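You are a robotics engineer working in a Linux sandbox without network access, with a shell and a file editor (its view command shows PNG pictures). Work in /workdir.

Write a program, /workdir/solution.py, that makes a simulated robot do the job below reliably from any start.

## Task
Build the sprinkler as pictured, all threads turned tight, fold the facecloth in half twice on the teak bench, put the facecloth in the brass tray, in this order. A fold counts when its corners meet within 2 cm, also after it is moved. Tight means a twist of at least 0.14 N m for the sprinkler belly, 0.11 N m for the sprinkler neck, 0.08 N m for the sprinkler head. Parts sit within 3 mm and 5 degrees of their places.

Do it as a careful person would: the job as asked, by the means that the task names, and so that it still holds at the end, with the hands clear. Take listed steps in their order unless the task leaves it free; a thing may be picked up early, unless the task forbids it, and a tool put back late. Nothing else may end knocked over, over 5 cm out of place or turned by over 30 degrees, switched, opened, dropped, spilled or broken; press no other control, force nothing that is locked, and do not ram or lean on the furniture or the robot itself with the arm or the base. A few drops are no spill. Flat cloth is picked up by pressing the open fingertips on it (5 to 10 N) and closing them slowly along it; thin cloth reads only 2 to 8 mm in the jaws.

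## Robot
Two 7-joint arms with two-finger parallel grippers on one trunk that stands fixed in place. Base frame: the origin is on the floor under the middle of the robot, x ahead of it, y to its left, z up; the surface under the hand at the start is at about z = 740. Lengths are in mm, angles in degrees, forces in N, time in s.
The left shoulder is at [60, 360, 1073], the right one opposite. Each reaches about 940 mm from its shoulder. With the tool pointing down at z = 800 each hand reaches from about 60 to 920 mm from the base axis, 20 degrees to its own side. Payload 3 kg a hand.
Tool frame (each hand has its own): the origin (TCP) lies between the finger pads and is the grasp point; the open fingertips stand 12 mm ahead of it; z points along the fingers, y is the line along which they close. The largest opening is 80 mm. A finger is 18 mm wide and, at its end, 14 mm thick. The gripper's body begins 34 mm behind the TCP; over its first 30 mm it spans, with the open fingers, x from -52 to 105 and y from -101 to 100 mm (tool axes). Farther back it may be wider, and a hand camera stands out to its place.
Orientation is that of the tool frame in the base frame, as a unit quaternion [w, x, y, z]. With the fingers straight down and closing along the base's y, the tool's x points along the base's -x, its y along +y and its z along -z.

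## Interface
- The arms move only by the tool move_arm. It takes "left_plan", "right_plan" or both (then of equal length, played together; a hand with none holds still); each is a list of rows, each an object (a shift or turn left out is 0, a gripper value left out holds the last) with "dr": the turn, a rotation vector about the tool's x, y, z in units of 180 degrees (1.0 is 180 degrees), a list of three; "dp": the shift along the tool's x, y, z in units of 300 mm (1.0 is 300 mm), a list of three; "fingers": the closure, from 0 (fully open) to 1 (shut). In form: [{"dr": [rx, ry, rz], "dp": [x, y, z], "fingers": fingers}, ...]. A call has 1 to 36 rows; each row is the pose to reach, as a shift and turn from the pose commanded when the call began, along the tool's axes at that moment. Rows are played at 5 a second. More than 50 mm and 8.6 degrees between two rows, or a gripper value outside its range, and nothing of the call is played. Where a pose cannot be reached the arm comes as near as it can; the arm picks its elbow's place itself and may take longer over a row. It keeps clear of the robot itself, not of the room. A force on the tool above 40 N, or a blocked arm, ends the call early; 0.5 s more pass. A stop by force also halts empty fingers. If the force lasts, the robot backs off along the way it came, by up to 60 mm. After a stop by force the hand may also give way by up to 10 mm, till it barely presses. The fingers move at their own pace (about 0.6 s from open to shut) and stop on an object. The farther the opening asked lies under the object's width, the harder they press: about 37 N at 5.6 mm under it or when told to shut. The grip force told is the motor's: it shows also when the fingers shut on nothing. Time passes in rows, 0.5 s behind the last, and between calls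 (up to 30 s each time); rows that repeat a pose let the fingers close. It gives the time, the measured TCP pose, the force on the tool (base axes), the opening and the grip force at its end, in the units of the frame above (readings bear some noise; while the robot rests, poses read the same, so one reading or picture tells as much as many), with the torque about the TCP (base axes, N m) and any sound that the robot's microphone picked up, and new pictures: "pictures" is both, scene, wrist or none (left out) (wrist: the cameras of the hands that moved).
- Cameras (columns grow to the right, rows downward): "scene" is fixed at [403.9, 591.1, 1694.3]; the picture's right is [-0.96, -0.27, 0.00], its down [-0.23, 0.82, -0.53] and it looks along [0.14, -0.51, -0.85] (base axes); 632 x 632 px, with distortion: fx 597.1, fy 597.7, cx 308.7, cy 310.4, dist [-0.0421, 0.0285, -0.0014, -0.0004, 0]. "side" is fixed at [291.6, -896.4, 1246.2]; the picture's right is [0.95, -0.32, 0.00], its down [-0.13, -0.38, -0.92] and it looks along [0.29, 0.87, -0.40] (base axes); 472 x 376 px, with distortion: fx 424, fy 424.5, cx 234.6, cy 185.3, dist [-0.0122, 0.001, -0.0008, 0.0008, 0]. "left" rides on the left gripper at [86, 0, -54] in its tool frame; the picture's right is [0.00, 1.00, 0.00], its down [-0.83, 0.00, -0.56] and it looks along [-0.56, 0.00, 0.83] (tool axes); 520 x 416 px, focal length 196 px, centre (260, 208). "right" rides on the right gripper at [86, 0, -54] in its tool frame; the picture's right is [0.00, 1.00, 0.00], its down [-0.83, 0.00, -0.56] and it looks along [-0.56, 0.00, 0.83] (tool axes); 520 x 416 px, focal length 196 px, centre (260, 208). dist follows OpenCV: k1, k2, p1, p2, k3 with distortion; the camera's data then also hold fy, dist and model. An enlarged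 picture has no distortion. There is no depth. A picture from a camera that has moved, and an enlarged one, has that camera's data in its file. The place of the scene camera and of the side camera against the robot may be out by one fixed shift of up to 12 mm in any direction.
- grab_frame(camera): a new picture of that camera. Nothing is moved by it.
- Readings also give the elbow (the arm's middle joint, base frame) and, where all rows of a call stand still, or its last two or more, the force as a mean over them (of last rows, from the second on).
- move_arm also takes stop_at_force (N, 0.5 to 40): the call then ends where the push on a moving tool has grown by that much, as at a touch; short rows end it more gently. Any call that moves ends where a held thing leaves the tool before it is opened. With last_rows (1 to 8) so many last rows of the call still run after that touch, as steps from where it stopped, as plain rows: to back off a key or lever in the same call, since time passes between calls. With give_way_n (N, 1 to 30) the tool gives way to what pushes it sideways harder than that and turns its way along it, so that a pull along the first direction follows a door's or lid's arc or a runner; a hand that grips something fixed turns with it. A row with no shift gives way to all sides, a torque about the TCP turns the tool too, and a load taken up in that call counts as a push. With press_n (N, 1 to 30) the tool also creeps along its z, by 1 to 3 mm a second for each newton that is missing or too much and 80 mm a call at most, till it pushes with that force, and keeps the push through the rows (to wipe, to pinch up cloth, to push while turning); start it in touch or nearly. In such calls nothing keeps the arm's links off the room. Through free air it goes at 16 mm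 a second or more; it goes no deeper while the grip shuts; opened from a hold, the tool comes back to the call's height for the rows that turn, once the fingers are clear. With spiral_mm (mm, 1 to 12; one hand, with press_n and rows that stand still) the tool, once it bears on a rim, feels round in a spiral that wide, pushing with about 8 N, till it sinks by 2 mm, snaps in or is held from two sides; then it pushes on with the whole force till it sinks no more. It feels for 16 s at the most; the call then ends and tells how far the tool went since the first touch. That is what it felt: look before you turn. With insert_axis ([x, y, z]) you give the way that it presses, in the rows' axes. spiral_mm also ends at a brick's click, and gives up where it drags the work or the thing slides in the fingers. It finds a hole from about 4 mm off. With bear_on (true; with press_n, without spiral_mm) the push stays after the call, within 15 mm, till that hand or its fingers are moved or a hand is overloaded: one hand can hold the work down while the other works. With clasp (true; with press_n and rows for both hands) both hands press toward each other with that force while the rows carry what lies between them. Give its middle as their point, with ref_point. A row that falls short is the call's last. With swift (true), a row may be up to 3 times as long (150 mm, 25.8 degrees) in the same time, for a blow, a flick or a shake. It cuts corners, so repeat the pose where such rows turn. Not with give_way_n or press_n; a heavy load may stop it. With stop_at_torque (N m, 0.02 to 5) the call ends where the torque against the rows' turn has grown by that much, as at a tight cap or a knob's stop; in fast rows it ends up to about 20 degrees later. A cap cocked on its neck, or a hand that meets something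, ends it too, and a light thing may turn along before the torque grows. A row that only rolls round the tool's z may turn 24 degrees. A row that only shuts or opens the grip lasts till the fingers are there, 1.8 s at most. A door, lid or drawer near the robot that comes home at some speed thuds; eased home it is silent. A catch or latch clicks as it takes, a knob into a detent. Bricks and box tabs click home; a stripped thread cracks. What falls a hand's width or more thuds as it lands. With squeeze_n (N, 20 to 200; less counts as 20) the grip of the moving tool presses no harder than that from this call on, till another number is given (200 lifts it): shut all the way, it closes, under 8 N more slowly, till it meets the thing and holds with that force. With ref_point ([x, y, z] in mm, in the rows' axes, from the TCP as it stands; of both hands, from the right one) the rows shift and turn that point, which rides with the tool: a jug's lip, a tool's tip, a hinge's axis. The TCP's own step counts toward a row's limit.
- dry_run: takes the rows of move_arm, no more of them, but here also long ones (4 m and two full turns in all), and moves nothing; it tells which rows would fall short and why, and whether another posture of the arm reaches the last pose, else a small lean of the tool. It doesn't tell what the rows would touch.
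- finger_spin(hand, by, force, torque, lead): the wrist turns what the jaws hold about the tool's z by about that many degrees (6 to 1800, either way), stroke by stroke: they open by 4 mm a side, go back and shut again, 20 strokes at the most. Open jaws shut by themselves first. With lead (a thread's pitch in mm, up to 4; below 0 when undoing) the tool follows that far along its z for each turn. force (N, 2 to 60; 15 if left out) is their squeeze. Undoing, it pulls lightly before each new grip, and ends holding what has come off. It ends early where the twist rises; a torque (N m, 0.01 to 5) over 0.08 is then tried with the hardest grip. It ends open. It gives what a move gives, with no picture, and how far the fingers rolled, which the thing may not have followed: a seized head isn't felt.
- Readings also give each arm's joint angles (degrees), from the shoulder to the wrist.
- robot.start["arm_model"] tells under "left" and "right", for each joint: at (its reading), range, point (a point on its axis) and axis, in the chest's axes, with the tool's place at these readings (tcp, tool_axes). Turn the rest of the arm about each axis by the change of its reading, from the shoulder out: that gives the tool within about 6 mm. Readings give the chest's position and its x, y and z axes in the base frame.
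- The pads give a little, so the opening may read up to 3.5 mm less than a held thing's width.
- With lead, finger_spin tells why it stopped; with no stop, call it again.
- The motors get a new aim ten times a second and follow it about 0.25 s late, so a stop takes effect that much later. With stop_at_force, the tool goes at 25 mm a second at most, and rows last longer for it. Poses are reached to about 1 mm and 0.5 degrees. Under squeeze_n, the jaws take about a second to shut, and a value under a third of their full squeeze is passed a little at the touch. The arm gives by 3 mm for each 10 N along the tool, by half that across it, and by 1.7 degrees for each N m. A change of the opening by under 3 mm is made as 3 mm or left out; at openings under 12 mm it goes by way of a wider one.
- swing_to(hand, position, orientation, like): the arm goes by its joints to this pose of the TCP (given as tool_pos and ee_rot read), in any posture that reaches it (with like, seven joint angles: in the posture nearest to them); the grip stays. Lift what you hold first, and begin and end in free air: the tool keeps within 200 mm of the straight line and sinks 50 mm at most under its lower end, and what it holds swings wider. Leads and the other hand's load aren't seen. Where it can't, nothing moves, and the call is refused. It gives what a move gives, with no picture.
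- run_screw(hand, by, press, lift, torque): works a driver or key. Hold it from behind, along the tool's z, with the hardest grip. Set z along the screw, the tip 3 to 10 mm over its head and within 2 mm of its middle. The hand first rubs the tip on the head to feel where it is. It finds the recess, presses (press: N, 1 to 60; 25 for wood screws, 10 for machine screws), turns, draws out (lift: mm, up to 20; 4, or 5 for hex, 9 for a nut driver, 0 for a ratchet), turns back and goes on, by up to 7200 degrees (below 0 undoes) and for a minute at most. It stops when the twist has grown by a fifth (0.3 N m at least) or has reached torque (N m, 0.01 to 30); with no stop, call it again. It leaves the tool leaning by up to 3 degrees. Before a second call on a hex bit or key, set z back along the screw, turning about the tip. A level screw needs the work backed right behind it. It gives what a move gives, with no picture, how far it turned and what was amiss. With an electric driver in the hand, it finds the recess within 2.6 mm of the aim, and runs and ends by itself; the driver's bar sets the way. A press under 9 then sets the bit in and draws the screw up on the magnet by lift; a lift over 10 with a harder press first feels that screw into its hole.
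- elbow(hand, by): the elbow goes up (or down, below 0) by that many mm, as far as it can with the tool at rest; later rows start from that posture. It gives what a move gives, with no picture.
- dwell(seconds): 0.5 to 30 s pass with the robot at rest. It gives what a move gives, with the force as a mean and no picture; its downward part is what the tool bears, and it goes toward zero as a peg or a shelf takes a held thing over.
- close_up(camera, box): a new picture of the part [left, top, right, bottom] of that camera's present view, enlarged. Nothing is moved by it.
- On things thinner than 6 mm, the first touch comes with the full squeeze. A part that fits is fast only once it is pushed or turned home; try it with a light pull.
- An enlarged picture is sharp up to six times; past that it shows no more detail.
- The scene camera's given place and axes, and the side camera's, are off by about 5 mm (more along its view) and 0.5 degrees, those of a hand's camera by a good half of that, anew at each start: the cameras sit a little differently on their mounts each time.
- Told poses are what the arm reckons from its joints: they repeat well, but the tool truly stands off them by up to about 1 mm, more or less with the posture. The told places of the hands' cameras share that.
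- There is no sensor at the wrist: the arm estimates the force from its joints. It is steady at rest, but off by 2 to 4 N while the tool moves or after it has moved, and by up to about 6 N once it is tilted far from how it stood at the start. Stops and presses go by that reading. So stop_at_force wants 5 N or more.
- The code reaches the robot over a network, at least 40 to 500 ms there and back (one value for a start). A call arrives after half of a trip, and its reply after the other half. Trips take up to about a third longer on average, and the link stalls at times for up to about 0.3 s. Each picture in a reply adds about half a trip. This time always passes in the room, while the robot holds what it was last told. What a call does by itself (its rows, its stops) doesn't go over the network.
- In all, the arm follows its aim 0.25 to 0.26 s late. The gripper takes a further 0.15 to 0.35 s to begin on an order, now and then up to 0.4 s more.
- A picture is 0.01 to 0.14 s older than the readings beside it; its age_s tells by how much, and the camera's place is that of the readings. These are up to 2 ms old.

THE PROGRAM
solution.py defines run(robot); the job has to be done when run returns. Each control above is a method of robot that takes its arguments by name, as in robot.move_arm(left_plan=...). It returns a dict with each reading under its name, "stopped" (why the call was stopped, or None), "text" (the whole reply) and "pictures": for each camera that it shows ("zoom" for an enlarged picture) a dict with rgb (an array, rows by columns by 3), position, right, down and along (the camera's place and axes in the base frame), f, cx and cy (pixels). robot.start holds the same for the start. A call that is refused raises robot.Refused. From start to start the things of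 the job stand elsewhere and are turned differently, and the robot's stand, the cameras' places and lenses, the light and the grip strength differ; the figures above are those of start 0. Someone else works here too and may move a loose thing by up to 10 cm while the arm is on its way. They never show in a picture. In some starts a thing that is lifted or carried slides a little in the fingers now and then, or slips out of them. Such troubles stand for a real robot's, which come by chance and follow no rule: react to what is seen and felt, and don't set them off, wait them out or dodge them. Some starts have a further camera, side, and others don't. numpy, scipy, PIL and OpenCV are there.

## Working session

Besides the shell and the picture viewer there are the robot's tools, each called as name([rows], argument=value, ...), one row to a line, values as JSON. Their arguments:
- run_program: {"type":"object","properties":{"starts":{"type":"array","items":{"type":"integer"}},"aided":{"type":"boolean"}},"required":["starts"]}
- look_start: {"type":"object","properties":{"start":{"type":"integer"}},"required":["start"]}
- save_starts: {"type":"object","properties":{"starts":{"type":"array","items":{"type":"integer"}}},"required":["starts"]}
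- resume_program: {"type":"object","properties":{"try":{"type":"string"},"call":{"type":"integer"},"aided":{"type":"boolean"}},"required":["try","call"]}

Start 0 reads:
time_s: 0.0
left_tool_pos: [530.4, 233.9, 1009.7]
left_ee_rot: [0.0, 0.0, 1.0, 0.0]
left_contact_force: [0.0, 0.0, 0.0]
left_ft_torque: [0.0, 0.0, 0.0]
left_grip_width: 80.1
left_finger_force: 0.0
left_joint angles: [8.3, -6.0, 6.6, 135.2, 0.9, 50.8, 14.4]
left_elbow: [106.8, 344.1, 1396.0]
right_tool_pos: [627.7, -268.7, 999.4]
right_ee_rot: [0.0, -0.001, 1.0, 0.0]
right_contact_force: [0.0, 0.0, 0.0]
right_ft_torque: [0.0, 0.0, 0.0]
right_grip_width: 80.1
right_finger_force: 0.0
right_joint angles: [5.9, 9.0, 3.4, 118.1, -0.7, 52.9, 9.5]
right_elbow: [190.0, -341.8, 1372.1]
chest position: [-0.2, 0.0, 1072.9]
chest axes: [[1.0, 0.0004, 0.0], [-0.0004, 1.0, 0.0], [0.0, 0.0, 1.0]]
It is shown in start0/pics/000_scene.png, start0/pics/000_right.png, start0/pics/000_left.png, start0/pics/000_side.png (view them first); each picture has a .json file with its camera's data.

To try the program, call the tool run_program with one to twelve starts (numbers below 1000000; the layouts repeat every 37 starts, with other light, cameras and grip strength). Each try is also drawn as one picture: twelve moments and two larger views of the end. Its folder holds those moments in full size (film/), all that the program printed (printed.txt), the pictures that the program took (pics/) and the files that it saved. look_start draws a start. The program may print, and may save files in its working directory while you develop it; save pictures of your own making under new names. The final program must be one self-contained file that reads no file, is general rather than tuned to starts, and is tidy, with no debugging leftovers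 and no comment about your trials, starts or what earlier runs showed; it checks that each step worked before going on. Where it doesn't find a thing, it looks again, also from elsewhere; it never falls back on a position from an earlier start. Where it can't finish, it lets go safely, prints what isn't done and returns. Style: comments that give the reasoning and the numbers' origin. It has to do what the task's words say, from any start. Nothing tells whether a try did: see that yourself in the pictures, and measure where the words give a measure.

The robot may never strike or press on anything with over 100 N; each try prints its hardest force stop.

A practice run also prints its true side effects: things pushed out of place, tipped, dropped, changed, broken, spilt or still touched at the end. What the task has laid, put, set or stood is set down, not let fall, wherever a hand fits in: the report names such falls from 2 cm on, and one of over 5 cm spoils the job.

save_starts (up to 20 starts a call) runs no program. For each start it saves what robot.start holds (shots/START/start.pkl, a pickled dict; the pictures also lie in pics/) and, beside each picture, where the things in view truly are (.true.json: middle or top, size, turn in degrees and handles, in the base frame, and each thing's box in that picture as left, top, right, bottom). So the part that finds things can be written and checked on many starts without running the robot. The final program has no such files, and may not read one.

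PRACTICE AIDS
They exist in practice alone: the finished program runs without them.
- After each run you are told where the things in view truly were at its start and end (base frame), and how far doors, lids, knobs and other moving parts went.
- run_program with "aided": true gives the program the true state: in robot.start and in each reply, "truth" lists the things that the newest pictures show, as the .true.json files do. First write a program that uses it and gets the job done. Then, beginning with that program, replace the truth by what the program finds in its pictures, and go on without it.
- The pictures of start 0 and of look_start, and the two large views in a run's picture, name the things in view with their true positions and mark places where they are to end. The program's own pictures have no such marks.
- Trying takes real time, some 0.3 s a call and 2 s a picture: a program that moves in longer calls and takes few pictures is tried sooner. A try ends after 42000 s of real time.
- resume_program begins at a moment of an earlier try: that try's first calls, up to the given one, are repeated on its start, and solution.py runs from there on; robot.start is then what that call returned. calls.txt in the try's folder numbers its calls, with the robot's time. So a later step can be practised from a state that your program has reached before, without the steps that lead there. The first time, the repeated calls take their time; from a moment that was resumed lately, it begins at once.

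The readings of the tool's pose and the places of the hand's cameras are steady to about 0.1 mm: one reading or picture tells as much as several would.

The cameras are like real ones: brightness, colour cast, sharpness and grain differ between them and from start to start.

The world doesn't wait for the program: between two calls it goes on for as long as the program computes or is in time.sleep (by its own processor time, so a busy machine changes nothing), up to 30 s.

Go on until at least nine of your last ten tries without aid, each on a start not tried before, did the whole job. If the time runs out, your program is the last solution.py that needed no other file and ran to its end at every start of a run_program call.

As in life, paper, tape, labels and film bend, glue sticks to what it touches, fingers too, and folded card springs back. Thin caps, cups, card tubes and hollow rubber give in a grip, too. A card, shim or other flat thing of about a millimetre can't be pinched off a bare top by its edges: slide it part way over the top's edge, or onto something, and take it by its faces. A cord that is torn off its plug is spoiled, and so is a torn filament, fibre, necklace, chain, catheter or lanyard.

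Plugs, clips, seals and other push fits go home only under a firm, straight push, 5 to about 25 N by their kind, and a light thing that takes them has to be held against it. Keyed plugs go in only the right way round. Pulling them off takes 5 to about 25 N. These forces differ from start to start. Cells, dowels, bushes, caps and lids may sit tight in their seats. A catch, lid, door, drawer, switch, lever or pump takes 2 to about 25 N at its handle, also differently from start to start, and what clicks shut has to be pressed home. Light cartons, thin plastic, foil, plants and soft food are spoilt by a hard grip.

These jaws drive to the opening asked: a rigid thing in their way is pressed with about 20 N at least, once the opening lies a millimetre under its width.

```bash
cd /workdir; ls -laR . | head -100; nproc; free -g; python3 -c "import sys, numpy, scipy, cv2, PIL; print(sys.version, numpy.__version__, scipy.__version__, cv2.__version__, PIL.__version__)"
```

```text
.:
total 16
drwxr-xr-x  4 agent agent 4096 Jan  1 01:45 .
drwxr-xr-x 22 root  root  4096 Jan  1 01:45 ..
drwxr-xr-x  2 agent agent 4096 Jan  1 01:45 pics
drwxr-xr-x  3 agent agent 4096 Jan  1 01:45 start0

./pics:
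total 8
drwxr-xr-x 2 agent agent 4096 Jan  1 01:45 .
drwxr-xr-x 4 agent agent 4096 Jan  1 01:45 ..

./start0:
total 12
drwxr-xr-x 3 agent agent 4096 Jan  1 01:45 .
drwxr-xr-x 4 agent agent 4096 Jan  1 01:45 ..
drwxr-xr-x 2 agent agent 4096 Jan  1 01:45 pics

./start0/pics:
total 1472
drwxr-xr-x 2 agent agent   4096 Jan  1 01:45 .
drwxr-xr-x 3 agent agent   4096 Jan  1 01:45 ..
-rw-r--r-- 1 agent agent    194 Jan  1  1970 000_left.json
-rw-r--r-- 1 agent agent 318575 Jan  1  1970 000_left.png
-rw-r--r-- 1 agent agent    191 Jan  1  1970 000_right.json
-rw-r--r-- 1 agent agent 315307 Jan  1  1970 000_right.png
-rw-r--r-- 1 agent agent    277 Jan  1  1970 000_scene.json
-rw-r--r-- 1 agent agent 588946 Jan  1  1970 000_scene.png
-rw-r--r-- 1 agent agent    275 Jan  1  1970 000_side.json
-rw-r--r-- 1 agent agent 256498 Jan  1  1970 000_side.png
2
               total        used        free      shared  buff/cache   available
Mem:               3           0           3           0           0           3
Swap:              0           0           0
3.13.15 (main, Aug  5 2026, 12:25:43) [GCC 15.3.0] 2.3.5 1.16.1 4.12.0 12.3.0
```

View /workdir/start0/pics/000_scene.png

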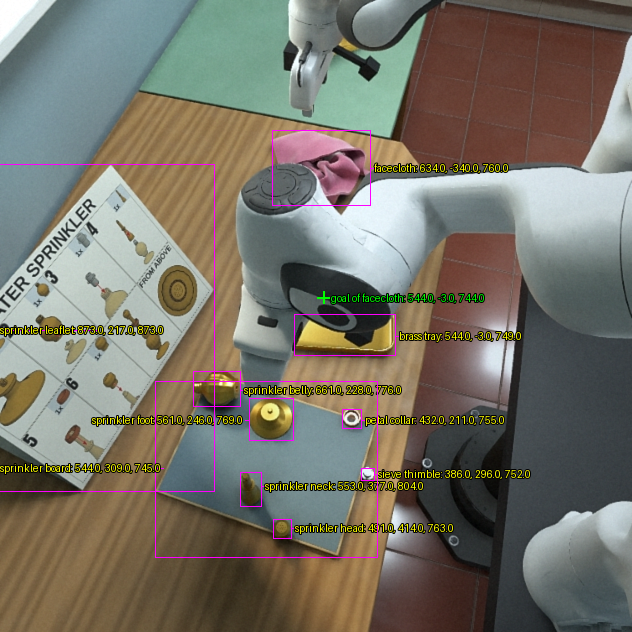

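View /workdir/start0/pics/000_right.png

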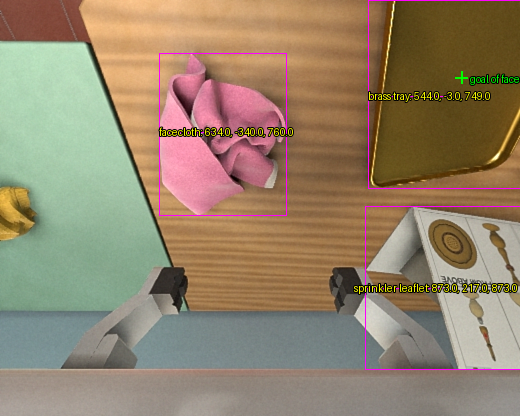

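View /workdir/start0/pics/000_left.png

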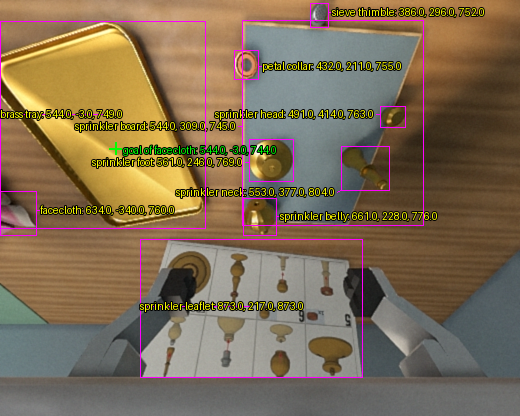

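View /workdir/start0/pics/000_side.png

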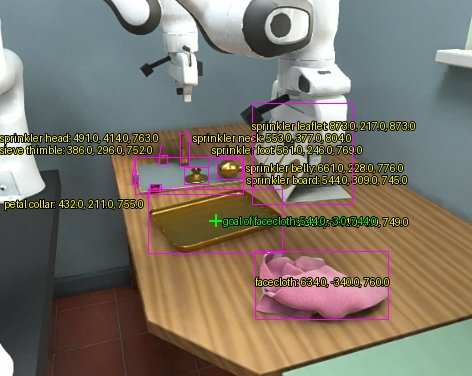

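save_starts(starts=[0,1,2,3,4,5,6,7,8,9,10,11,12,13,14,15,16,17,18,19])

```text
shots/0: start.pkl, pics/000_scene.true.json, pics/000_right.true.json, pics/000_left.true.json, pics/000_side.true.json
shots/1: start.pkl, pics/000_scene.true.json, pics/000_right.true.json, pics/000_left.true.json, pics/000_side.true.json
shots/2: start.pkl, pics/000_scene.true.json, pics/000_right.true.json, pics/000_left.true.json, pics/000_side.true.json
shots/3: start.pkl, pics/000_scene.true.json, pics/000_right.true.json, pics/000_left.true.json, pics/000_side.true.json
shots/4: start.pkl, pics/000_scene.true.json, pics/000_right.true.json, pics/000_left.true.json, pics/000_side.true.json
shots/5: start.pkl, pics/000_scene.true.json, pics/000_right.true.json, pics/000_left.true.json, pics/000_side.true.json
shots/6: start.pkl, pics/000_scene.true.json, pics/000_right.true.json, pics/000_left.true.json, pics/000_side.true.json
shots/7: start.pkl, pics/000_scene.true.json, pics/000_right.true.json, pics/000_left.true.json, pics/000_side.true.json
shots/8: start.pkl, pics/000_scene.true.json, pics/000_right.true.json, pics/000_left.true.json, pics/000_side.true.json
shots/9: start.pkl, pics/000_scene.true.json, pics/000_right.true.json, pics/000_left.true.json, pics/000_side.true.json
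shots/10: start.pkl, pics/000_scene.true.json, pics/000_right.true.json, pics/000_left.true.json, pics/000_side.true.json
shots/11: start.pkl, pics/000_scene.true.json, pics/000_right.true.json, pics/000_left.true.json, pics/000_side.true.json
shots/12: start.pkl, pics/000_scene.true.json, pics/000_right.true.json, pics/000_left.true.json, pics/000_side.true.json
shots/13: start.pkl, pics/000_scene.true.json, pics/000_right.true.json, pics/000_left.true.json, pics/000_side.true.json
shots/14: start.pkl, pics/000_scene.true.json, pics/000_right.true.json, pics/000_left.true.json, pics/000_side.true.json
shots/15: start.pkl, pics/000_scene.true.json, pics/000_right.true.json, pics/000_left.true.json, pics/000_side.true.json
shots/16: start.pkl, pics/000_scene.true.json, pics/000_right.true.json, pics/000_left.true.json, pics/000_side.true.json
shots/17: start.pkl, pics/000_scene.true.json, pics/000_right.true.json, pics/000_left.true.json, pics/000_side.true.json
shots/18: start.pkl, pics/000_scene.true.json, pics/000_right.true.json, pics/000_left.true.json, pics/000_side.true.json
shots/19: start.pkl, pics/000_scene.true.json, pics/000_right.true.json, pics/000_left.true.json, pics/000_side.true.json
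```

```bash
cd /workdir; cat start0/pics/*.json; ls -R shots | head -40
```

```text
{"position": [444.7, 234.4, 1064.0], "right": [0.0009, 1.0, 0.0001], "down": [0.8266, -0.0008, 0.5628], "along": [0.5628, -0.0004, -0.8266], "f": 195.8, "cx": 260.0, "cy": 208.0, "age_s": 0.035}{"position": [541.7, -269.4, 1053.2], "right": [0.0003, 1.0, 0.0], "down": [0.8269, -0.0003, 0.5624], "along": [0.5624, -0.0001, -0.8269], "f": 195.8, "cx": 260.0, "cy": 208.0, "age_s": 0.04}{"position": [403.9, 591.1, 1694.3], "right": [-0.9625, -0.2713, 0.0], "down": [-0.2308, 0.8188, -0.5256], "along": [0.1426, -0.5059, -0.8507], "f": 597.1, "cx": 308.7, "cy": 310.4, "fy": 597.7, "dist": [-0.0421, 0.0285, -0.0014, -0.0004, 0], "model": "radial", "age_s": 0.034}{"position": [291.6, -896.4, 1246.2], "right": [0.9471, -0.3209, 0.0], "down": [-0.1273, -0.3758, -0.9179], "along": [0.2946, 0.8693, -0.3968], "f": 424.0, "cx": 234.6, "cy": 185.3, "fy": 424.5, "dist": [-0.0122, 0.001, -0.0008, 0.0008, 0], "model": "radial", "age_s": 0.027}shots:
0
1
10
11
12
13
14
15
16
17
18
19
2
3
4
5
6
7
8
9

shots/0:
pics
start.pkl

shots/0/pics:
000_left.json
000_left.png
000_left.true.json
000_right.json
000_right.png
000_right.true.json
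000_scene.json
000_scene.png
000_scene.true.json
000_side.json
000_side.png
000_side.true.json
```

```bash
cd /workdir; cat shots/0/pics/000_scene.true.json; echo; python3 -c "
import pickle
s=pickle.load(open('shots/0/start.pkl','rb'))
for k,v in s.items():
    if k=='pictures':
        for c,p in v.items(): print(c,{a:(b.shape if hasattr(b,'shape') and a=='rgb' else b) for a,b in p.items()})
    else: print(k,repr(v))
"
```

```text
{"time_s": 0.0, "things": [{"name": "sprinkler foot", "centre": [561.0, 246.0, 769.0], "size": [72.0, 72.0, 38.0], "yaw": -93.0, "tilt": 0, "foot_top_z": [750.0, 788.0], "box": [249, 398, 293, 440]}, {"name": "sieve thimble", "centre": [386.0, 296.0, 752.0], "size": [20.0, 20.0, 24.0], "yaw": -10.0, "tilt": 0, "foot_top_z": [740.0, 764.0], "box": [361, 468, 374, 480]}, {"name": "petal collar", "centre": [432.0, 211.0, 755.0], "size": [29.0, 29.0, 10.0], "yaw": 95.0, "tilt": 0, "foot_top_z": [750.0, 760.0], "box": [342, 409, 361, 428]}, {"name": "sprinkler belly", "centre": [661.0, 228.0, 776.0], "size": [57.0, 57.0, 72.0], "yaw": -63.0, "tilt": 99, "foot_top_z": [732.0, 819.0], "box": [193, 371, 240, 406]}, {"name": "sprinkler neck", "centre": [553.0, 377.0, 804.0], "size": [31.0, 31.0, 108.0], "yaw": -93.0, "tilt": 0, "foot_top_z": [750.0, 858.0], "box": [240, 472, 261, 506]}, {"name": "sprinkler head", "centre": [491.0, 414.0, 763.0], "size": [26.0, 26.0, 26.0], "yaw": 14.0, "tilt": 0, "foot_top_z": [750.0, 776.0], "box": [273, 519, 291, 538]}, {"name": "facecloth", "centre": [634.0, -340.0, 760.0], "corners": [[515.0, -354.0, 746.0], [699.0, -423.0, 761.0], [755.0, -381.0, 755.0], [580.0, -236.0, 763.0]], "top_z": 799.0, "own_corners": [[616.0, -240.0, 772.0], [704.0, -246.0, 743.0], [710.0, -295.0, 743.0], [515.0, -354.0, 746.0]], "lies_open":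 0.29, "box": [272, 130, 370, 205]}, {"name": "teak bench", "top": [733.0, 178.0, 740.0], "size": [1295.0, 780.0], "yaw": -90.0}, {"name": "towel tray", "top": [544.0, -3.0, 744.0], "size": [204.0, 274.0], "yaw": -78.0}, {"name": "sprinkler board", "centre": [544.0, 309.0, 745.0], "size": [220.0, 300.0, 10.0], "yaw": -93.0, "tilt": 0, "foot_top_z": [740.0, 750.0], "box": [155, 381, 377, 557]}, {"name": "brass tray", "centre": [544.0, -3.0, 749.0], "size": [210.0, 280.0, 18.0], "yaw": -78.0, "tilt": 0, "foot_top_z": [740.0, 758.0], "box": [294, 314, 395, 355]}, {"name": "sprinkler leaflet", "centre": [873.0, 217.0, 873.0], "size": [420.0, 193.0, 265.0], "yaw": -99.0, "tilt": 0, "foot_top_z": [740.0, 1005.0], "box": [-20, 164, 214, 491]}]}
stopped None
text 'time_s: 0.0\nleft_tool_pos: [530.4, 233.9, 1009.7]\nleft_ee_rot: [0.0, 0.0, 1.0, 0.0]\nleft_contact_force: [0.0, 0.0, 0.0]\nleft_ft_torque: [0.0, 0.0, 0.0]\nleft_grip_width: 80.1\nleft_finger_force: 0.0\nleft_joint angles: [8.3, -6.0, 6.6, 135.2, 0.9, 50.8, 14.4]\nleft_elbow: [106.8, 344.1, 1396.0]\nright_tool_pos: [627.7, -268.7, 999.4]\nright_ee_rot: [0.0, -0.001, 1.0, 0.0]\nright_contact_force: [0.0, 0.0, 0.0]\nright_ft_torque: [0.0, 0.0, 0.0]\nright_grip_width: 80.1\nright_finger_force: 0.0\nright_joint angles: [5.9, 9.0, 3.4, 118.1, -0.7, 52.9, 9.5]\nright_elbow: [190.0, -341.8, 1372.1]\nchest position: [-0.2, 0.0, 1072.9]\nchest axes: [[1.0, 0.0004, 0.0], [-0.0004, 1.0, 0.0], [0.0, 0.0, 1.0]]'
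time_s 0.0
left_tool_pos [530.4, 233.9, 1009.7]
left_ee_rot [0.0, 0.0, 1.0, 0.0]
left_contact_force [0.0, 0.0, 0.0]
left_ft_torque [0.0, 0.0, 0.0]
left_grip_width 80.1
left_finger_force 0.0
left_joint angles [8.3, -6.0, 6.6, 135.2, 0.9, 50.8, 14.4]
left_elbow [106.8, 344.1, 1396.0]
right_tool_pos [627.7, -268.7, 999.4]
right_ee_rot [0.0, -0.001, 1.0, 0.0]
right_contact_force [0.0, 0.0, 0.0]
right_ft_torque [0.0, 0.0, 0.0]
right_grip_width 80.1
right_finger_force 0.0
right_joint angles [5.9, 9.0, 3.4, 118.1, -0.7, 52.9, 9.5]
right_elbow [190.0, -341.8, 1372.1]
chest position [-0.2, 0.0, 1072.9]
chest axes [[1.0, 0.0004, 0.0], [-0.0004, 1.0, 0.0], [0.0, 0.0, 1.0]]
scene {'position': array([ 403.9,  591.1, 1694.3]), 'right': array([-0.9625, -0.2713,  0.    ]), 'down': array([-0.2308,  0.8188, -0.5256]), 'along': array([ 0.1426, -0.5059, -0.8507]), 'f': 597.1, 'cx': 308.7, 'cy': 310.4, 'fy': 597.7, 'dist': array([-0.0421,  0.0285, -0.0014, -0.0004,  0.    ]), 'model': 'radial', 'age_s': 0.034, 'rgb': (632, 632, 3)}
right {'position': array([ 541.7, -269.4, 1053.2]), 'right': array([3.e-04, 1.e+00, 0.e+00]), 'down': array([ 8.269e-01, -3.000e-04,  5.624e-01]), 'along': array([ 5.624e-01, -1.000e-04, -8.269e-01]), 'f': 195.8, 'cx': 260.0, 'cy': 208.0, 'age_s': 0.04, 'rgb': (416, 520, 3)}
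left {'position': array([ 444.7,  234.4, 1064. ]), 'right': array([9.e-04, 1.e+00, 1.e-04]), 'down': array([ 8.266e-01, -8.000e-04,  5.628e-01]), 'along': array([ 5.628e-01, -4.000e-04, -8.266e-01]), 'f': 195.8, 'cx': 260.0, 'cy': 208.0, 'age_s': 0.035, 'rgb': (416, 520, 3)}
side {'position': array([ 291.6, -896.4, 1246.2]), 'right': array([ 0.9471, -0.3209,  0.    ]), 'down': array([-0.1273, -0.3758, -0.9179]), 'along': array([ 0.2946,  0.8693, -0.3968]), 'f': 424.0, 'cx': 234.6, 'cy': 185.3, 'fy': 424.5, 'dist': array([-0.0122,  0.001 , -0.0008,  0.0008,  0.    ]), 'model': 'radial', 'age_s': 0.027, 'rgb': (376, 472, 3)}
arm_model {'left': {'at': [8.34, -5.96, 6.63, 135.16, 0.88, 50.76, 14.37], 'range': [[-164.0, 164.0], [-99.0, 99.0], [-164.0, 164.0], [6.0, 174.0], [-164.0, 164.0], [-33.0, 179.0], [-209.0, 119.0]], 'point': [[60.0, 360.0, 0.0], [60.0, 360.0, 0.0], [27.5, 364.8, 314.3], [106.8, 343.5, 322.8], [445.2, 255.5, 143.8], [445.2, 255.5, 143.8], [530.4, 233.7, 36.8]], 'axis': [[0.0, 0.0, -1.0], [0.145, 0.9894, 0.0], [0.1027, -0.0151, -0.9946], [0.2576, 0.9662, 0.012], [-0.7504, 0.1922, 0.6325], [0.2482, 0.9687, 0.0], [-0.0001, 0.0, 1.0]], 'slides': [False, False, False, False, False, False, False], 'tcp': [530.4, 233.7, -63.2], 'tool_axes': [[-1.0, 0.0, -0.0001], [0.0, 1.0, 0.0], [0.0001, 0.0, -1.0]]}, 'right': {'at': [5.86, 9.0, 3.36, 118.11, -0.65, 52.92, 9.52], 'range': [[-164.0, 164.0], [-99.0, 99.0], [-164.0, 164.0], [6.0, 174.0], [-164.0, 164.0], [-33.0, 179.0], [-209.0, 119.0]], 'point': [[60.0, -360.0, 0.0], [60.0, -360.0, 0.0], [109.2, -355.0, 312.1], [189.6, -341.8, 299.2], [540.9, -283.6, 133.4], [540.9, -283.6, 133.4], [627.6, -268.9, 26.4]], 'axis': [[0.0, 0.0, 1.0], [-0.102, 0.9948, 0.0], [0.1557, 0.016, 0.9877], [-0.1594, 0.9872, 0.0092], [0.7865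, 0.1326, -0.6032], [-0.1662, 0.9861, 0.0001], [-0.0002, 0.0, -1.0]], 'slides': [False, False, False, False, False, False, False], 'tcp': [627.6, -268.9, -73.6], 'tool_axes': [[-1.0, -0.0008, 0.0002], [-0.0008, 1.0, 0.0], [-0.0002, 0.0, -1.0]]}}
```

save_starts(starts=[20,21,22,23,24,25,26,27,28,29,30,31,32,33,34,35,36])

```text
shots/20: start.pkl, pics/000_scene.true.json, pics/000_right.true.json, pics/000_left.true.json, pics/000_side.true.json
shots/21: start.pkl, pics/000_scene.true.json, pics/000_right.true.json, pics/000_left.true.json, pics/000_side.true.json
shots/22: start.pkl, pics/000_scene.true.json, pics/000_right.true.json, pics/000_left.true.json, pics/000_side.true.json
shots/23: start.pkl, pics/000_scene.true.json, pics/000_right.true.json, pics/000_left.true.json, pics/000_side.true.json
shots/24: start.pkl, pics/000_scene.true.json, pics/000_right.true.json, pics/000_left.true.json, pics/000_side.true.json
shots/25: start.pkl, pics/000_scene.true.json, pics/000_right.true.json, pics/000_left.true.json, pics/000_side.true.json
shots/26: start.pkl, pics/000_scene.true.json, pics/000_right.true.json, pics/000_left.true.json, pics/000_side.true.json
shots/27: start.pkl, pics/000_scene.true.json, pics/000_right.true.json, pics/000_left.true.json, pics/000_side.true.json
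shots/28: start.pkl, pics/000_scene.true.json, pics/000_right.true.json, pics/000_left.true.json, pics/000_side.true.json
shots/29: start.pkl, pics/000_scene.true.json, pics/000_right.true.json, pics/000_left.true.json, pics/000_side.true.json
shots/30: start.pkl, pics/000_scene.true.json, pics/000_right.true.json, pics/000_left.true.json, pics/000_side.true.json
shots/31: start.pkl, pics/000_scene.true.json, pics/000_right.true.json, pics/000_left.true.json, pics/000_side.true.json
shots/32: start.pkl, pics/000_scene.true.json, pics/000_right.true.json, pics/000_left.true.json, pics/000_side.true.json
shots/33: start.pkl, pics/000_scene.true.json, pics/000_right.true.json, pics/000_left.true.json, pics/000_side.true.json
shots/34: start.pkl, pics/000_scene.true.json, pics/000_right.true.json, pics/000_left.true.json, pics/000_side.true.json
shots/35: start.pkl, pics/000_scene.true.json, pics/000_right.true.json, pics/000_left.true.json, pics/000_side.true.json
shots/36: start.pkl, pics/000_scene.true.json, pics/000_right.true.json, pics/000_left.true.json, pics/000_side.true.json
```

```bash
cd /workdir; mkdir -p v tools; cat > tools/montage.py <<'E'
import sys, cv2, numpy as np
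def montage(imgs, cols, out, scale=1.0, labels=None):
    h=max(i.shape[0] for i in imgs); w=max(i.shape[1] for i in imgs)
    rows=(len(imgs)+cols-1)//cols
    M=np.zeros((rows*h,cols*w,3),np.uint8)
    for k,i in enumerate(imgs):
        i=i.copy()
        if labels: cv2.putText(i,str(labels[k]),(4,20),0,0.6,(0,255,255),2)
        M[k//cols*h:k//cols*h+i.shape[0],k%cols*w:k%cols*w+i.shape[1]]=i
    if scale!=1: M=cv2.resize(M,None,fx=scale,fy=scale,interpolation=cv2.INTER_AREA if scale<1 else cv2.INTER_CUBIC)
    cv2.imwrite(out,M)
if __name__=='__main__':
    out,cols,scale=sys.argv[1],int(sys.argv[2]),float(sys.argv[3])
    fs=sys.argv[4:]
    montage([cv2.imread(f) for f in fs],cols,out,scale,[f.split('/')[-3]+'/'+f.split('/')[-1][:-4] if f.count('/')>1 else f for f in fs])
E
python3 tools/montage.py v/a.png 3 1 shots/{1,2,3,4,5,6}/pics/000_scene.png
python3 - <<'E'
import json,glob
for s in range(37):
    th={}
    for f in glob.glob(f'shots/{s}/pics/*.true.json'):
        for t in json.load(open(f))['things']: th[t['name']]=t
    print('==',s)
    for n,t in sorted(th.items()):
        if s<4: print('  ',n,{k:v for k,v in t.items() if k not in('box','name')})
    if s>=4: print(sorted(th))
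E
```

```text
== 0
   brass tray {'centre': [544.0, -3.0, 749.0], 'size': [210.0, 280.0, 18.0], 'yaw': -78.0, 'tilt': 0, 'foot_top_z': [740.0, 758.0]}
   facecloth {'centre': [634.0, -340.0, 760.0], 'corners': [[515.0, -354.0, 746.0], [699.0, -423.0, 761.0], [755.0, -381.0, 755.0], [580.0, -236.0, 763.0]], 'top_z': 799.0, 'own_corners': [[616.0, -240.0, 772.0], [704.0, -246.0, 743.0], [710.0, -295.0, 743.0], [515.0, -354.0, 746.0]], 'lies_open': 0.29}
   petal collar {'centre': [432.0, 211.0, 755.0], 'size': [29.0, 29.0, 10.0], 'yaw': 95.0, 'tilt': 0, 'foot_top_z': [750.0, 760.0]}
   sieve thimble {'centre': [386.0, 296.0, 752.0], 'size': [20.0, 20.0, 24.0], 'yaw': -10.0, 'tilt': 0, 'foot_top_z': [740.0, 764.0]}
   sprinkler belly {'centre': [661.0, 228.0, 776.0], 'size': [57.0, 57.0, 72.0], 'yaw': -63.0, 'tilt': 99, 'foot_top_z': [732.0, 819.0]}
   sprinkler board {'centre': [544.0, 309.0, 745.0], 'size': [220.0, 300.0, 10.0], 'yaw': -93.0, 'tilt': 0, 'foot_top_z': [740.0, 750.0]}
   sprinkler foot {'centre': [561.0, 246.0, 769.0], 'size': [72.0, 72.0, 38.0], 'yaw': -93.0, 'tilt': 0, 'foot_top_z': [750.0, 788.0]}
   sprinkler head {'centre': [491.0, 414.0, 763.0], 'size': [26.0, 26.0, 26.0], 'yaw': 14.0, 'tilt': 0, 'foot_top_z': [750.0, 776.0]}
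   sprinkler leaflet {'centre': [873.0, 217.0, 873.0], 'size': [420.0, 193.0, 265.0], 'yaw': -99.0, 'tilt': 0, 'foot_top_z': [740.0, 1005.0]}
   sprinkler neck {'centre': [553.0, 377.0, 804.0], 'size': [31.0, 31.0, 108.0], 'yaw': -93.0, 'tilt': 0, 'foot_top_z': [750.0, 858.0]}
   teak bench {'top': [733.0, 178.0, 740.0], 'size': [1295.0, 780.0], 'yaw': -90.0}
   towel tray {'top': [544.0, -3.0, 744.0], 'size': [204.0, 274.0], 'yaw': -78.0}
== 1
   brass tray {'centre': [532.0, 71.0, 749.0], 'size': [210.0, 280.0, 18.0], 'yaw': -89.0, 'tilt': 0, 'foot_top_z': [740.0, 758.0]}
   facecloth {'centre': [606.0, -326.0, 760.0], 'corners': [[483.0, -332.0, 747.0], [656.0, -404.0, 743.0], [732.0, -366.0, 744.0], [563.0, -215.0, 777.0]], 'top_z': 797.0, 'own_corners': [[594.0, -219.0, 769.0], [684.0, -247.0, 743.0], [668.0, -283.0, 749.0], [483.0, -332.0, 747.0]], 'lies_open': 0.28}
   petal collar {'centre': [455.0, 320.0, 755.0], 'size': [29.0, 29.0, 10.0], 'yaw': 81.0, 'tilt': 0, 'foot_top_z': [750.0, 760.0]}
   sieve thimble {'centre': [470.0, 436.0, 749.0], 'size': [20.0, 20.0, 24.0], 'yaw': -124.0, 'tilt': 76, 'foot_top_z': [735.0, 763.0]}
   sprinkler belly {'centre': [651.0, 331.0, 776.0], 'size': [57.0, 57.0, 72.0], 'yaw': -99.0, 'tilt': 99, 'foot_top_z': [732.0, 819.0]}
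   sprinkler board {'centre': [531.0, 306.0, 745.0], 'size': [220.0, 300.0, 10.0], 'yaw': -90.0, 'tilt': 0, 'foot_top_z': [740.0, 750.0]}
   sprinkler foot {'centre': [551.0, 244.0, 769.0], 'size': [72.0, 72.0, 38.0], 'yaw': -90.0, 'tilt': 0, 'foot_top_z': [750.0, 788.0]}
   sprinkler head {'centre': [443.0, 373.0, 763.0], 'size': [26.0, 26.0, 26.0], 'yaw': 63.0, 'tilt': 0, 'foot_top_z': [750.0, 776.0]}
   sprinkler leaflet {'centre': [878.0, 155.0, 873.0], 'size': [420.0, 193.0, 265.0], 'yaw': -99.0, 'tilt': 0, 'foot_top_z': [740.0, 1005.0]}
   sprinkler neck {'centre': [541.0, 331.0, 761.0], 'size': [31.0, 31.0, 108.0], 'yaw': -41.0, 'tilt': 96, 'foot_top_z': [741.0, 782.0]}
   teak bench {'top': [733.0, 178.0, 740.0], 'size': [1295.0, 780.0], 'yaw': -90.0}
   towel tray {'top': [532.0, 71.0, 744.0], 'size': [204.0, 274.0], 'yaw': -89.0}
== 2
   brass tray {'centre': [535.0, 10.0, 749.0], 'size': [210.0, 280.0, 18.0], 'yaw': -75.0, 'tilt': 0, 'foot_top_z': [740.0, 758.0]}
   facecloth {'centre': [687.0, -294.0, 759.0], 'corners': [[582.0, -333.0, 750.0], [665.0, -380.0, 757.0], [816.0, -296.0, 744.0], [725.0, -187.0, 743.0]], 'top_z': 793.0, 'own_corners': [[634.0, -196.0, 760.0], [725.0, -187.0, 743.0], [728.0, -241.0, 753.0], [582.0, -333.0, 750.0]], 'lies_open': 0.28}
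   petal collar {'centre': [397.0, 349.0, 755.0], 'size': [29.0, 29.0, 10.0], 'yaw': -93.0, 'tilt': 0, 'foot_top_z': [750.0, 760.0]}
   sieve thimble {'centre': [394.0, 394.0, 762.0], 'size': [20.0, 20.0, 24.0], 'yaw': 51.0, 'tilt': 0, 'foot_top_z': [750.0, 774.0]}
   sprinkler belly {'centre': [638.0, 362.0, 786.0], 'size': [57.0, 57.0, 72.0], 'yaw': -90.0, 'tilt': 0, 'foot_top_z': [750.0, 822.0]}
   sprinkler board {'centre': [538.0, 307.0, 745.0], 'size': [220.0, 300.0, 10.0], 'yaw': -90.0, 'tilt': 0, 'foot_top_z': [740.0, 750.0]}
   sprinkler foot {'centre': [518.0, 261.0, 769.0], 'size': [72.0, 72.0, 38.0], 'yaw': 10.0, 'tilt': 0, 'foot_top_z': [750.0, 788.0]}
   sprinkler head {'centre': [472.0, 376.0, 763.0], 'size': [26.0, 26.0, 26.0], 'yaw': -154.0, 'tilt': 0, 'foot_top_z': [750.0, 776.0]}
   sprinkler neck {'centre': [660.0, 236.0, 761.0], 'size': [31.0, 31.0, 108.0], 'yaw': -8.0, 'tilt': 96, 'foot_top_z': [741.0, 782.0]}
   teak bench {'top': [733.0, 178.0, 740.0], 'size': [1295.0, 780.0], 'yaw': -90.0}
   towel tray {'top': [535.0, 10.0, 744.0], 'size': [204.0, 274.0], 'yaw': -75.0}
== 3
   brass tray {'centre': [544.0, -35.0, 749.0], 'size': [210.0, 280.0, 18.0], 'yaw': -72.0, 'tilt': 0, 'foot_top_z': [740.0, 758.0]}
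   facecloth {'centre': [720.0, -393.0, 761.0], 'corners': [[623.0, -320.0, 775.0], [624.0, -464.0, 745.0], [801.0, -438.0, 763.0], [848.0, -368.0, 757.0]], 'top_z': 797.0, 'own_corners': [[650.0, -307.0, 765.0], [737.0, -280.0, 743.0], [749.0, -327.0, 748.0], [624.0, -464.0, 745.0]], 'lies_open': 0.27}
   petal collar {'centre': [395.0, 175.0, 751.0], 'size': [29.0, 29.0, 10.0], 'yaw': -55.0, 'tilt': 27, 'foot_top_z': [738.0, 765.0]}
   sieve thimble {'centre': [436.0, 353.0, 762.0], 'size': [20.0, 20.0, 24.0], 'yaw': -24.0, 'tilt': 0, 'foot_top_z': [750.0, 774.0]}
   sprinkler belly {'centre': [660.0, 301.0, 776.0], 'size': [57.0, 57.0, 72.0], 'yaw': -102.0, 'tilt': 99, 'foot_top_z': [732.0, 819.0]}
   sprinkler board {'centre': [550.0, 270.0, 745.0], 'size': [220.0, 300.0, 10.0], 'yaw': -89.0, 'tilt': 0, 'foot_top_z': [740.0, 750.0]}
   sprinkler foot {'centre': [574.0, 222.0, 769.0], 'size': [72.0, 72.0, 38.0], 'yaw': 83.0, 'tilt': 0, 'foot_top_z': [750.0, 788.0]}
   sprinkler head {'centre': [405.0, 266.0, 763.0], 'size': [26.0, 26.0, 26.0], 'yaw': -143.0, 'tilt': 0, 'foot_top_z': [750.0, 776.0]}
   sprinkler leaflet {'centre': [862.0, 198.0, 873.0], 'size': [420.0, 193.0, 265.0], 'yaw': -86.0, 'tilt': 0, 'foot_top_z': [740.0, 1005.0]}
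   sprinkler neck {'centre': [514.0, 320.0, 761.0], 'size': [31.0, 31.0, 108.0], 'yaw': -154.0, 'tilt': 96, 'foot_top_z': [741.0, 782.0]}
   teak bench {'top': [733.0, 128.0, 740.0], 'size': [1295.0, 780.0], 'yaw': -90.0}
   towel tray {'top': [544.0, -35.0, 744.0], 'size': [204.0, 274.0], 'yaw': -72.0}
== 4
['brass tray', 'facecloth', 'petal collar', 'sieve thimble', 'sprinkler belly', 'sprinkler board', 'sprinkler foot', 'sprinkler head', 'sprinkler leaflet', 'sprinkler neck', 'teak bench', 'towel tray']
== 5
['brass tray', 'facecloth', 'petal collar', 'sieve thimble', 'sprinkler belly', 'sprinkler board', 'sprinkler foot', 'sprinkler head', 'sprinkler leaflet', 'sprinkler neck', 'teak bench', 'towel tray']
== 6
['brass tray', 'facecloth', 'petal collar', 'sieve thimble', 'sprinkler belly', 'sprinkler board', 'sprinkler foot', 'sprinkler head', 'sprinkler leaflet', 'sprinkler neck', 'teak bench', 'towel tray']
== 7
['brass tray', 'facecloth', 'petal collar', 'sieve thimble', 'sprinkler belly', 'sprinkler board', 'sprinkler foot', 'sprinkler head', 'sprinkler leaflet', 'sprinkler neck', 'teak bench', 'towel tray']
== 8
['brass tray', 'facecloth', 'petal collar', 'sieve thimble', 'sprinkler belly', 'sprinkler board', 'sprinkler foot', 'sprinkler head', 'sprinkler leaflet', 'sprinkler neck', 'teak bench', 'towel tray']
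== 9
['brass tray', 'facecloth', 'petal collar', 'sieve thimble', 'sprinkler belly', 'sprinkler board', 'sprinkler foot', 'sprinkler head', 'sprinkler leaflet', 'sprinkler neck', 'teak bench', 'towel tray']
== 10
['brass tray', 'facecloth', 'petal collar', 'sieve thimble', 'sprinkler belly', 'sprinkler board', 'sprinkler foot', 'sprinkler head', 'sprinkler leaflet', 'sprinkler neck', 'teak bench', 'towel tray']
== 11
['brass tray', 'facecloth', 'petal collar', 'sieve thimble', 'sprinkler belly', 'sprinkler board', 'sprinkler foot', 'sprinkler head', 'sprinkler leaflet', 'sprinkler neck', 'teak bench', 'towel tray']
== 12
['brass tray', 'facecloth', 'petal collar', 'sieve thimble', 'sprinkler belly', 'sprinkler board', 'sprinkler foot', 'sprinkler head', 'sprinkler leaflet', 'sprinkler neck', 'teak bench', 'towel tray']
== 13
['brass tray', 'facecloth', 'petal collar', 'sieve thimble', 'sprinkler belly', 'sprinkler board', 'sprinkler foot', 'sprinkler head', 'sprinkler leaflet', 'sprinkler neck', 'teak bench', 'towel tray']
== 14
['brass tray', 'facecloth', 'petal collar', 'sieve thimble', 'sprinkler belly', 'sprinkler board', 'sprinkler foot', 'sprinkler head', 'sprinkler leaflet', 'sprinkler neck', 'teak bench', 'towel tray']
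== 15
['brass tray', 'facecloth', 'petal collar', 'sieve thimble', 'sprinkler belly', 'sprinkler board', 'sprinkler foot', 'sprinkler head', 'sprinkler leaflet', 'sprinkler neck', 'teak bench', 'towel tray']
== 16
['brass tray', 'facecloth', 'petal collar', 'sieve thimble', 'sprinkler belly', 'sprinkler board', 'sprinkler foot', 'sprinkler head', 'sprinkler leaflet', 'sprinkler neck', 'teak bench', 'towel tray']
== 17
['brass tray', 'facecloth', 'petal collar', 'sieve thimble', 'sprinkler belly', 'sprinkler board', 'sprinkler foot', 'sprinkler head', 'sprinkler leaflet', 'sprinkler neck', 'teak bench', 'towel tray']
== 18
['brass tray', 'facecloth', 'sieve thimble', 'sprinkler belly', 'sprinkler board', 'sprinkler foot', 'sprinkler head', 'sprinkler leaflet', 'sprinkler neck', 'teak bench', 'towel tray']
== 19
['brass tray', 'facecloth', 'petal collar', 'sieve thimble', 'sprinkler belly', 'sprinkler board', 'sprinkler foot', 'sprinkler head', 'sprinkler leaflet', 'sprinkler neck', 'teak bench', 'towel tray']
== 20
['brass tray', 'facecloth', 'petal collar', 'sieve thimble', 'sprinkler belly', 'sprinkler board', 'sprinkler foot', 'sprinkler head', 'sprinkler leaflet', 'sprinkler neck', 'teak bench', 'towel tray']
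== 21
['brass tray', 'facecloth', 'petal collar', 'sieve thimble', 'sprinkler belly', 'sprinkler board', 'sprinkler foot', 'sprinkler head', 'sprinkler leaflet', 'sprinkler neck', 'teak bench', 'towel tray']
== 22
['brass tray', 'facecloth', 'petal collar', 'sieve thimble', 'sprinkler belly', 'sprinkler board', 'sprinkler foot', 'sprinkler head', 'sprinkler leaflet', 'sprinkler neck', 'teak bench', 'towel tray']
== 23
['brass tray', 'facecloth', 'petal collar', 'sieve thimble', 'sprinkler belly', 'sprinkler board', 'sprinkler foot', 'sprinkler head', 'sprinkler leaflet', 'sprinkler neck', 'teak bench', 'towel tray']
== 24
['brass tray', 'facecloth', 'petal collar', 'sieve thimble', 'sprinkler belly', 'sprinkler board', 'sprinkler foot', 'sprinkler head', 'sprinkler leaflet', 'sprinkler neck', 'teak bench', 'towel tray']
== 25
['brass tray', 'facecloth', 'petal collar', 'sieve thimble', 'sprinkler belly', 'sprinkler board', 'sprinkler foot', 'sprinkler head', 'sprinkler leaflet', 'sprinkler neck', 'teak bench', 'towel tray']
== 26
['brass tray', 'facecloth', 'petal collar', 'sieve thimble', 'sprinkler belly', 'sprinkler board', 'sprinkler foot', 'sprinkler head', 'sprinkler leaflet', 'sprinkler neck', 'teak bench', 'towel tray']
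== 27
['brass tray', 'facecloth', 'petal collar', 'sieve thimble', 'sprinkler belly', 'sprinkler board', 'sprinkler foot', 'sprinkler head', 'sprinkler leaflet', 'sprinkler neck', 'teak bench', 'towel tray']
== 28
['brass tray', 'facecloth', 'petal collar', 'sieve thimble', 'sprinkler belly', 'sprinkler board', 'sprinkler foot', 'sprinkler head', 'sprinkler leaflet', 'sprinkler neck', 'teak bench', 'towel tray']
== 29
['brass tray', 'facecloth', 'petal collar', 'sieve thimble', 'sprinkler belly', 'sprinkler board', 'sprinkler foot', 'sprinkler head', 'sprinkler leaflet', 'sprinkler neck', 'teak bench', 'towel tray']
== 30
['brass tray', 'facecloth', 'petal collar', 'sieve thimble', 'sprinkler belly', 'sprinkler board', 'sprinkler foot', 'sprinkler head', 'sprinkler leaflet', 'sprinkler neck', 'teak bench', 'towel tray']
== 31
['brass tray', 'facecloth', 'petal collar', 'sieve thimble', 'sprinkler belly', 'sprinkler board', 'sprinkler foot', 'sprinkler head', 'sprinkler leaflet', 'sprinkler neck', 'teak bench', 'towel tray']
== 32
['brass tray', 'facecloth', 'petal collar', 'sieve thimble', 'sprinkler belly', 'sprinkler board', 'sprinkler foot', 'sprinkler head', 'sprinkler leaflet', 'sprinkler neck', 'teak bench', 'towel tray']
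== 33
['brass tray', 'facecloth', 'petal collar', 'sieve thimble', 'sprinkler belly', 'sprinkler board', 'sprinkler foot', 'sprinkler head', 'sprinkler leaflet', 'sprinkler neck', 'teak bench', 'towel tray']
== 34
['brass tray', 'facecloth', 'petal collar', 'sieve thimble', 'sprinkler belly', 'sprinkler board', 'sprinkler foot', 'sprinkler head', 'sprinkler leaflet', 'sprinkler neck', 'teak bench', 'towel tray']
== 35
['brass tray', 'facecloth', 'petal collar', 'sieve thimble', 'sprinkler belly', 'sprinkler board', 'sprinkler foot', 'sprinkler head', 'sprinkler leaflet', 'sprinkler neck', 'teak bench', 'towel tray']
== 36
['brass tray', 'facecloth', 'petal collar', 'sieve thimble', 'sprinkler belly', 'sprinkler board', 'sprinkler foot', 'sprinkler head', 'sprinkler leaflet', 'sprinkler neck', 'teak bench', 'towel tray']
```

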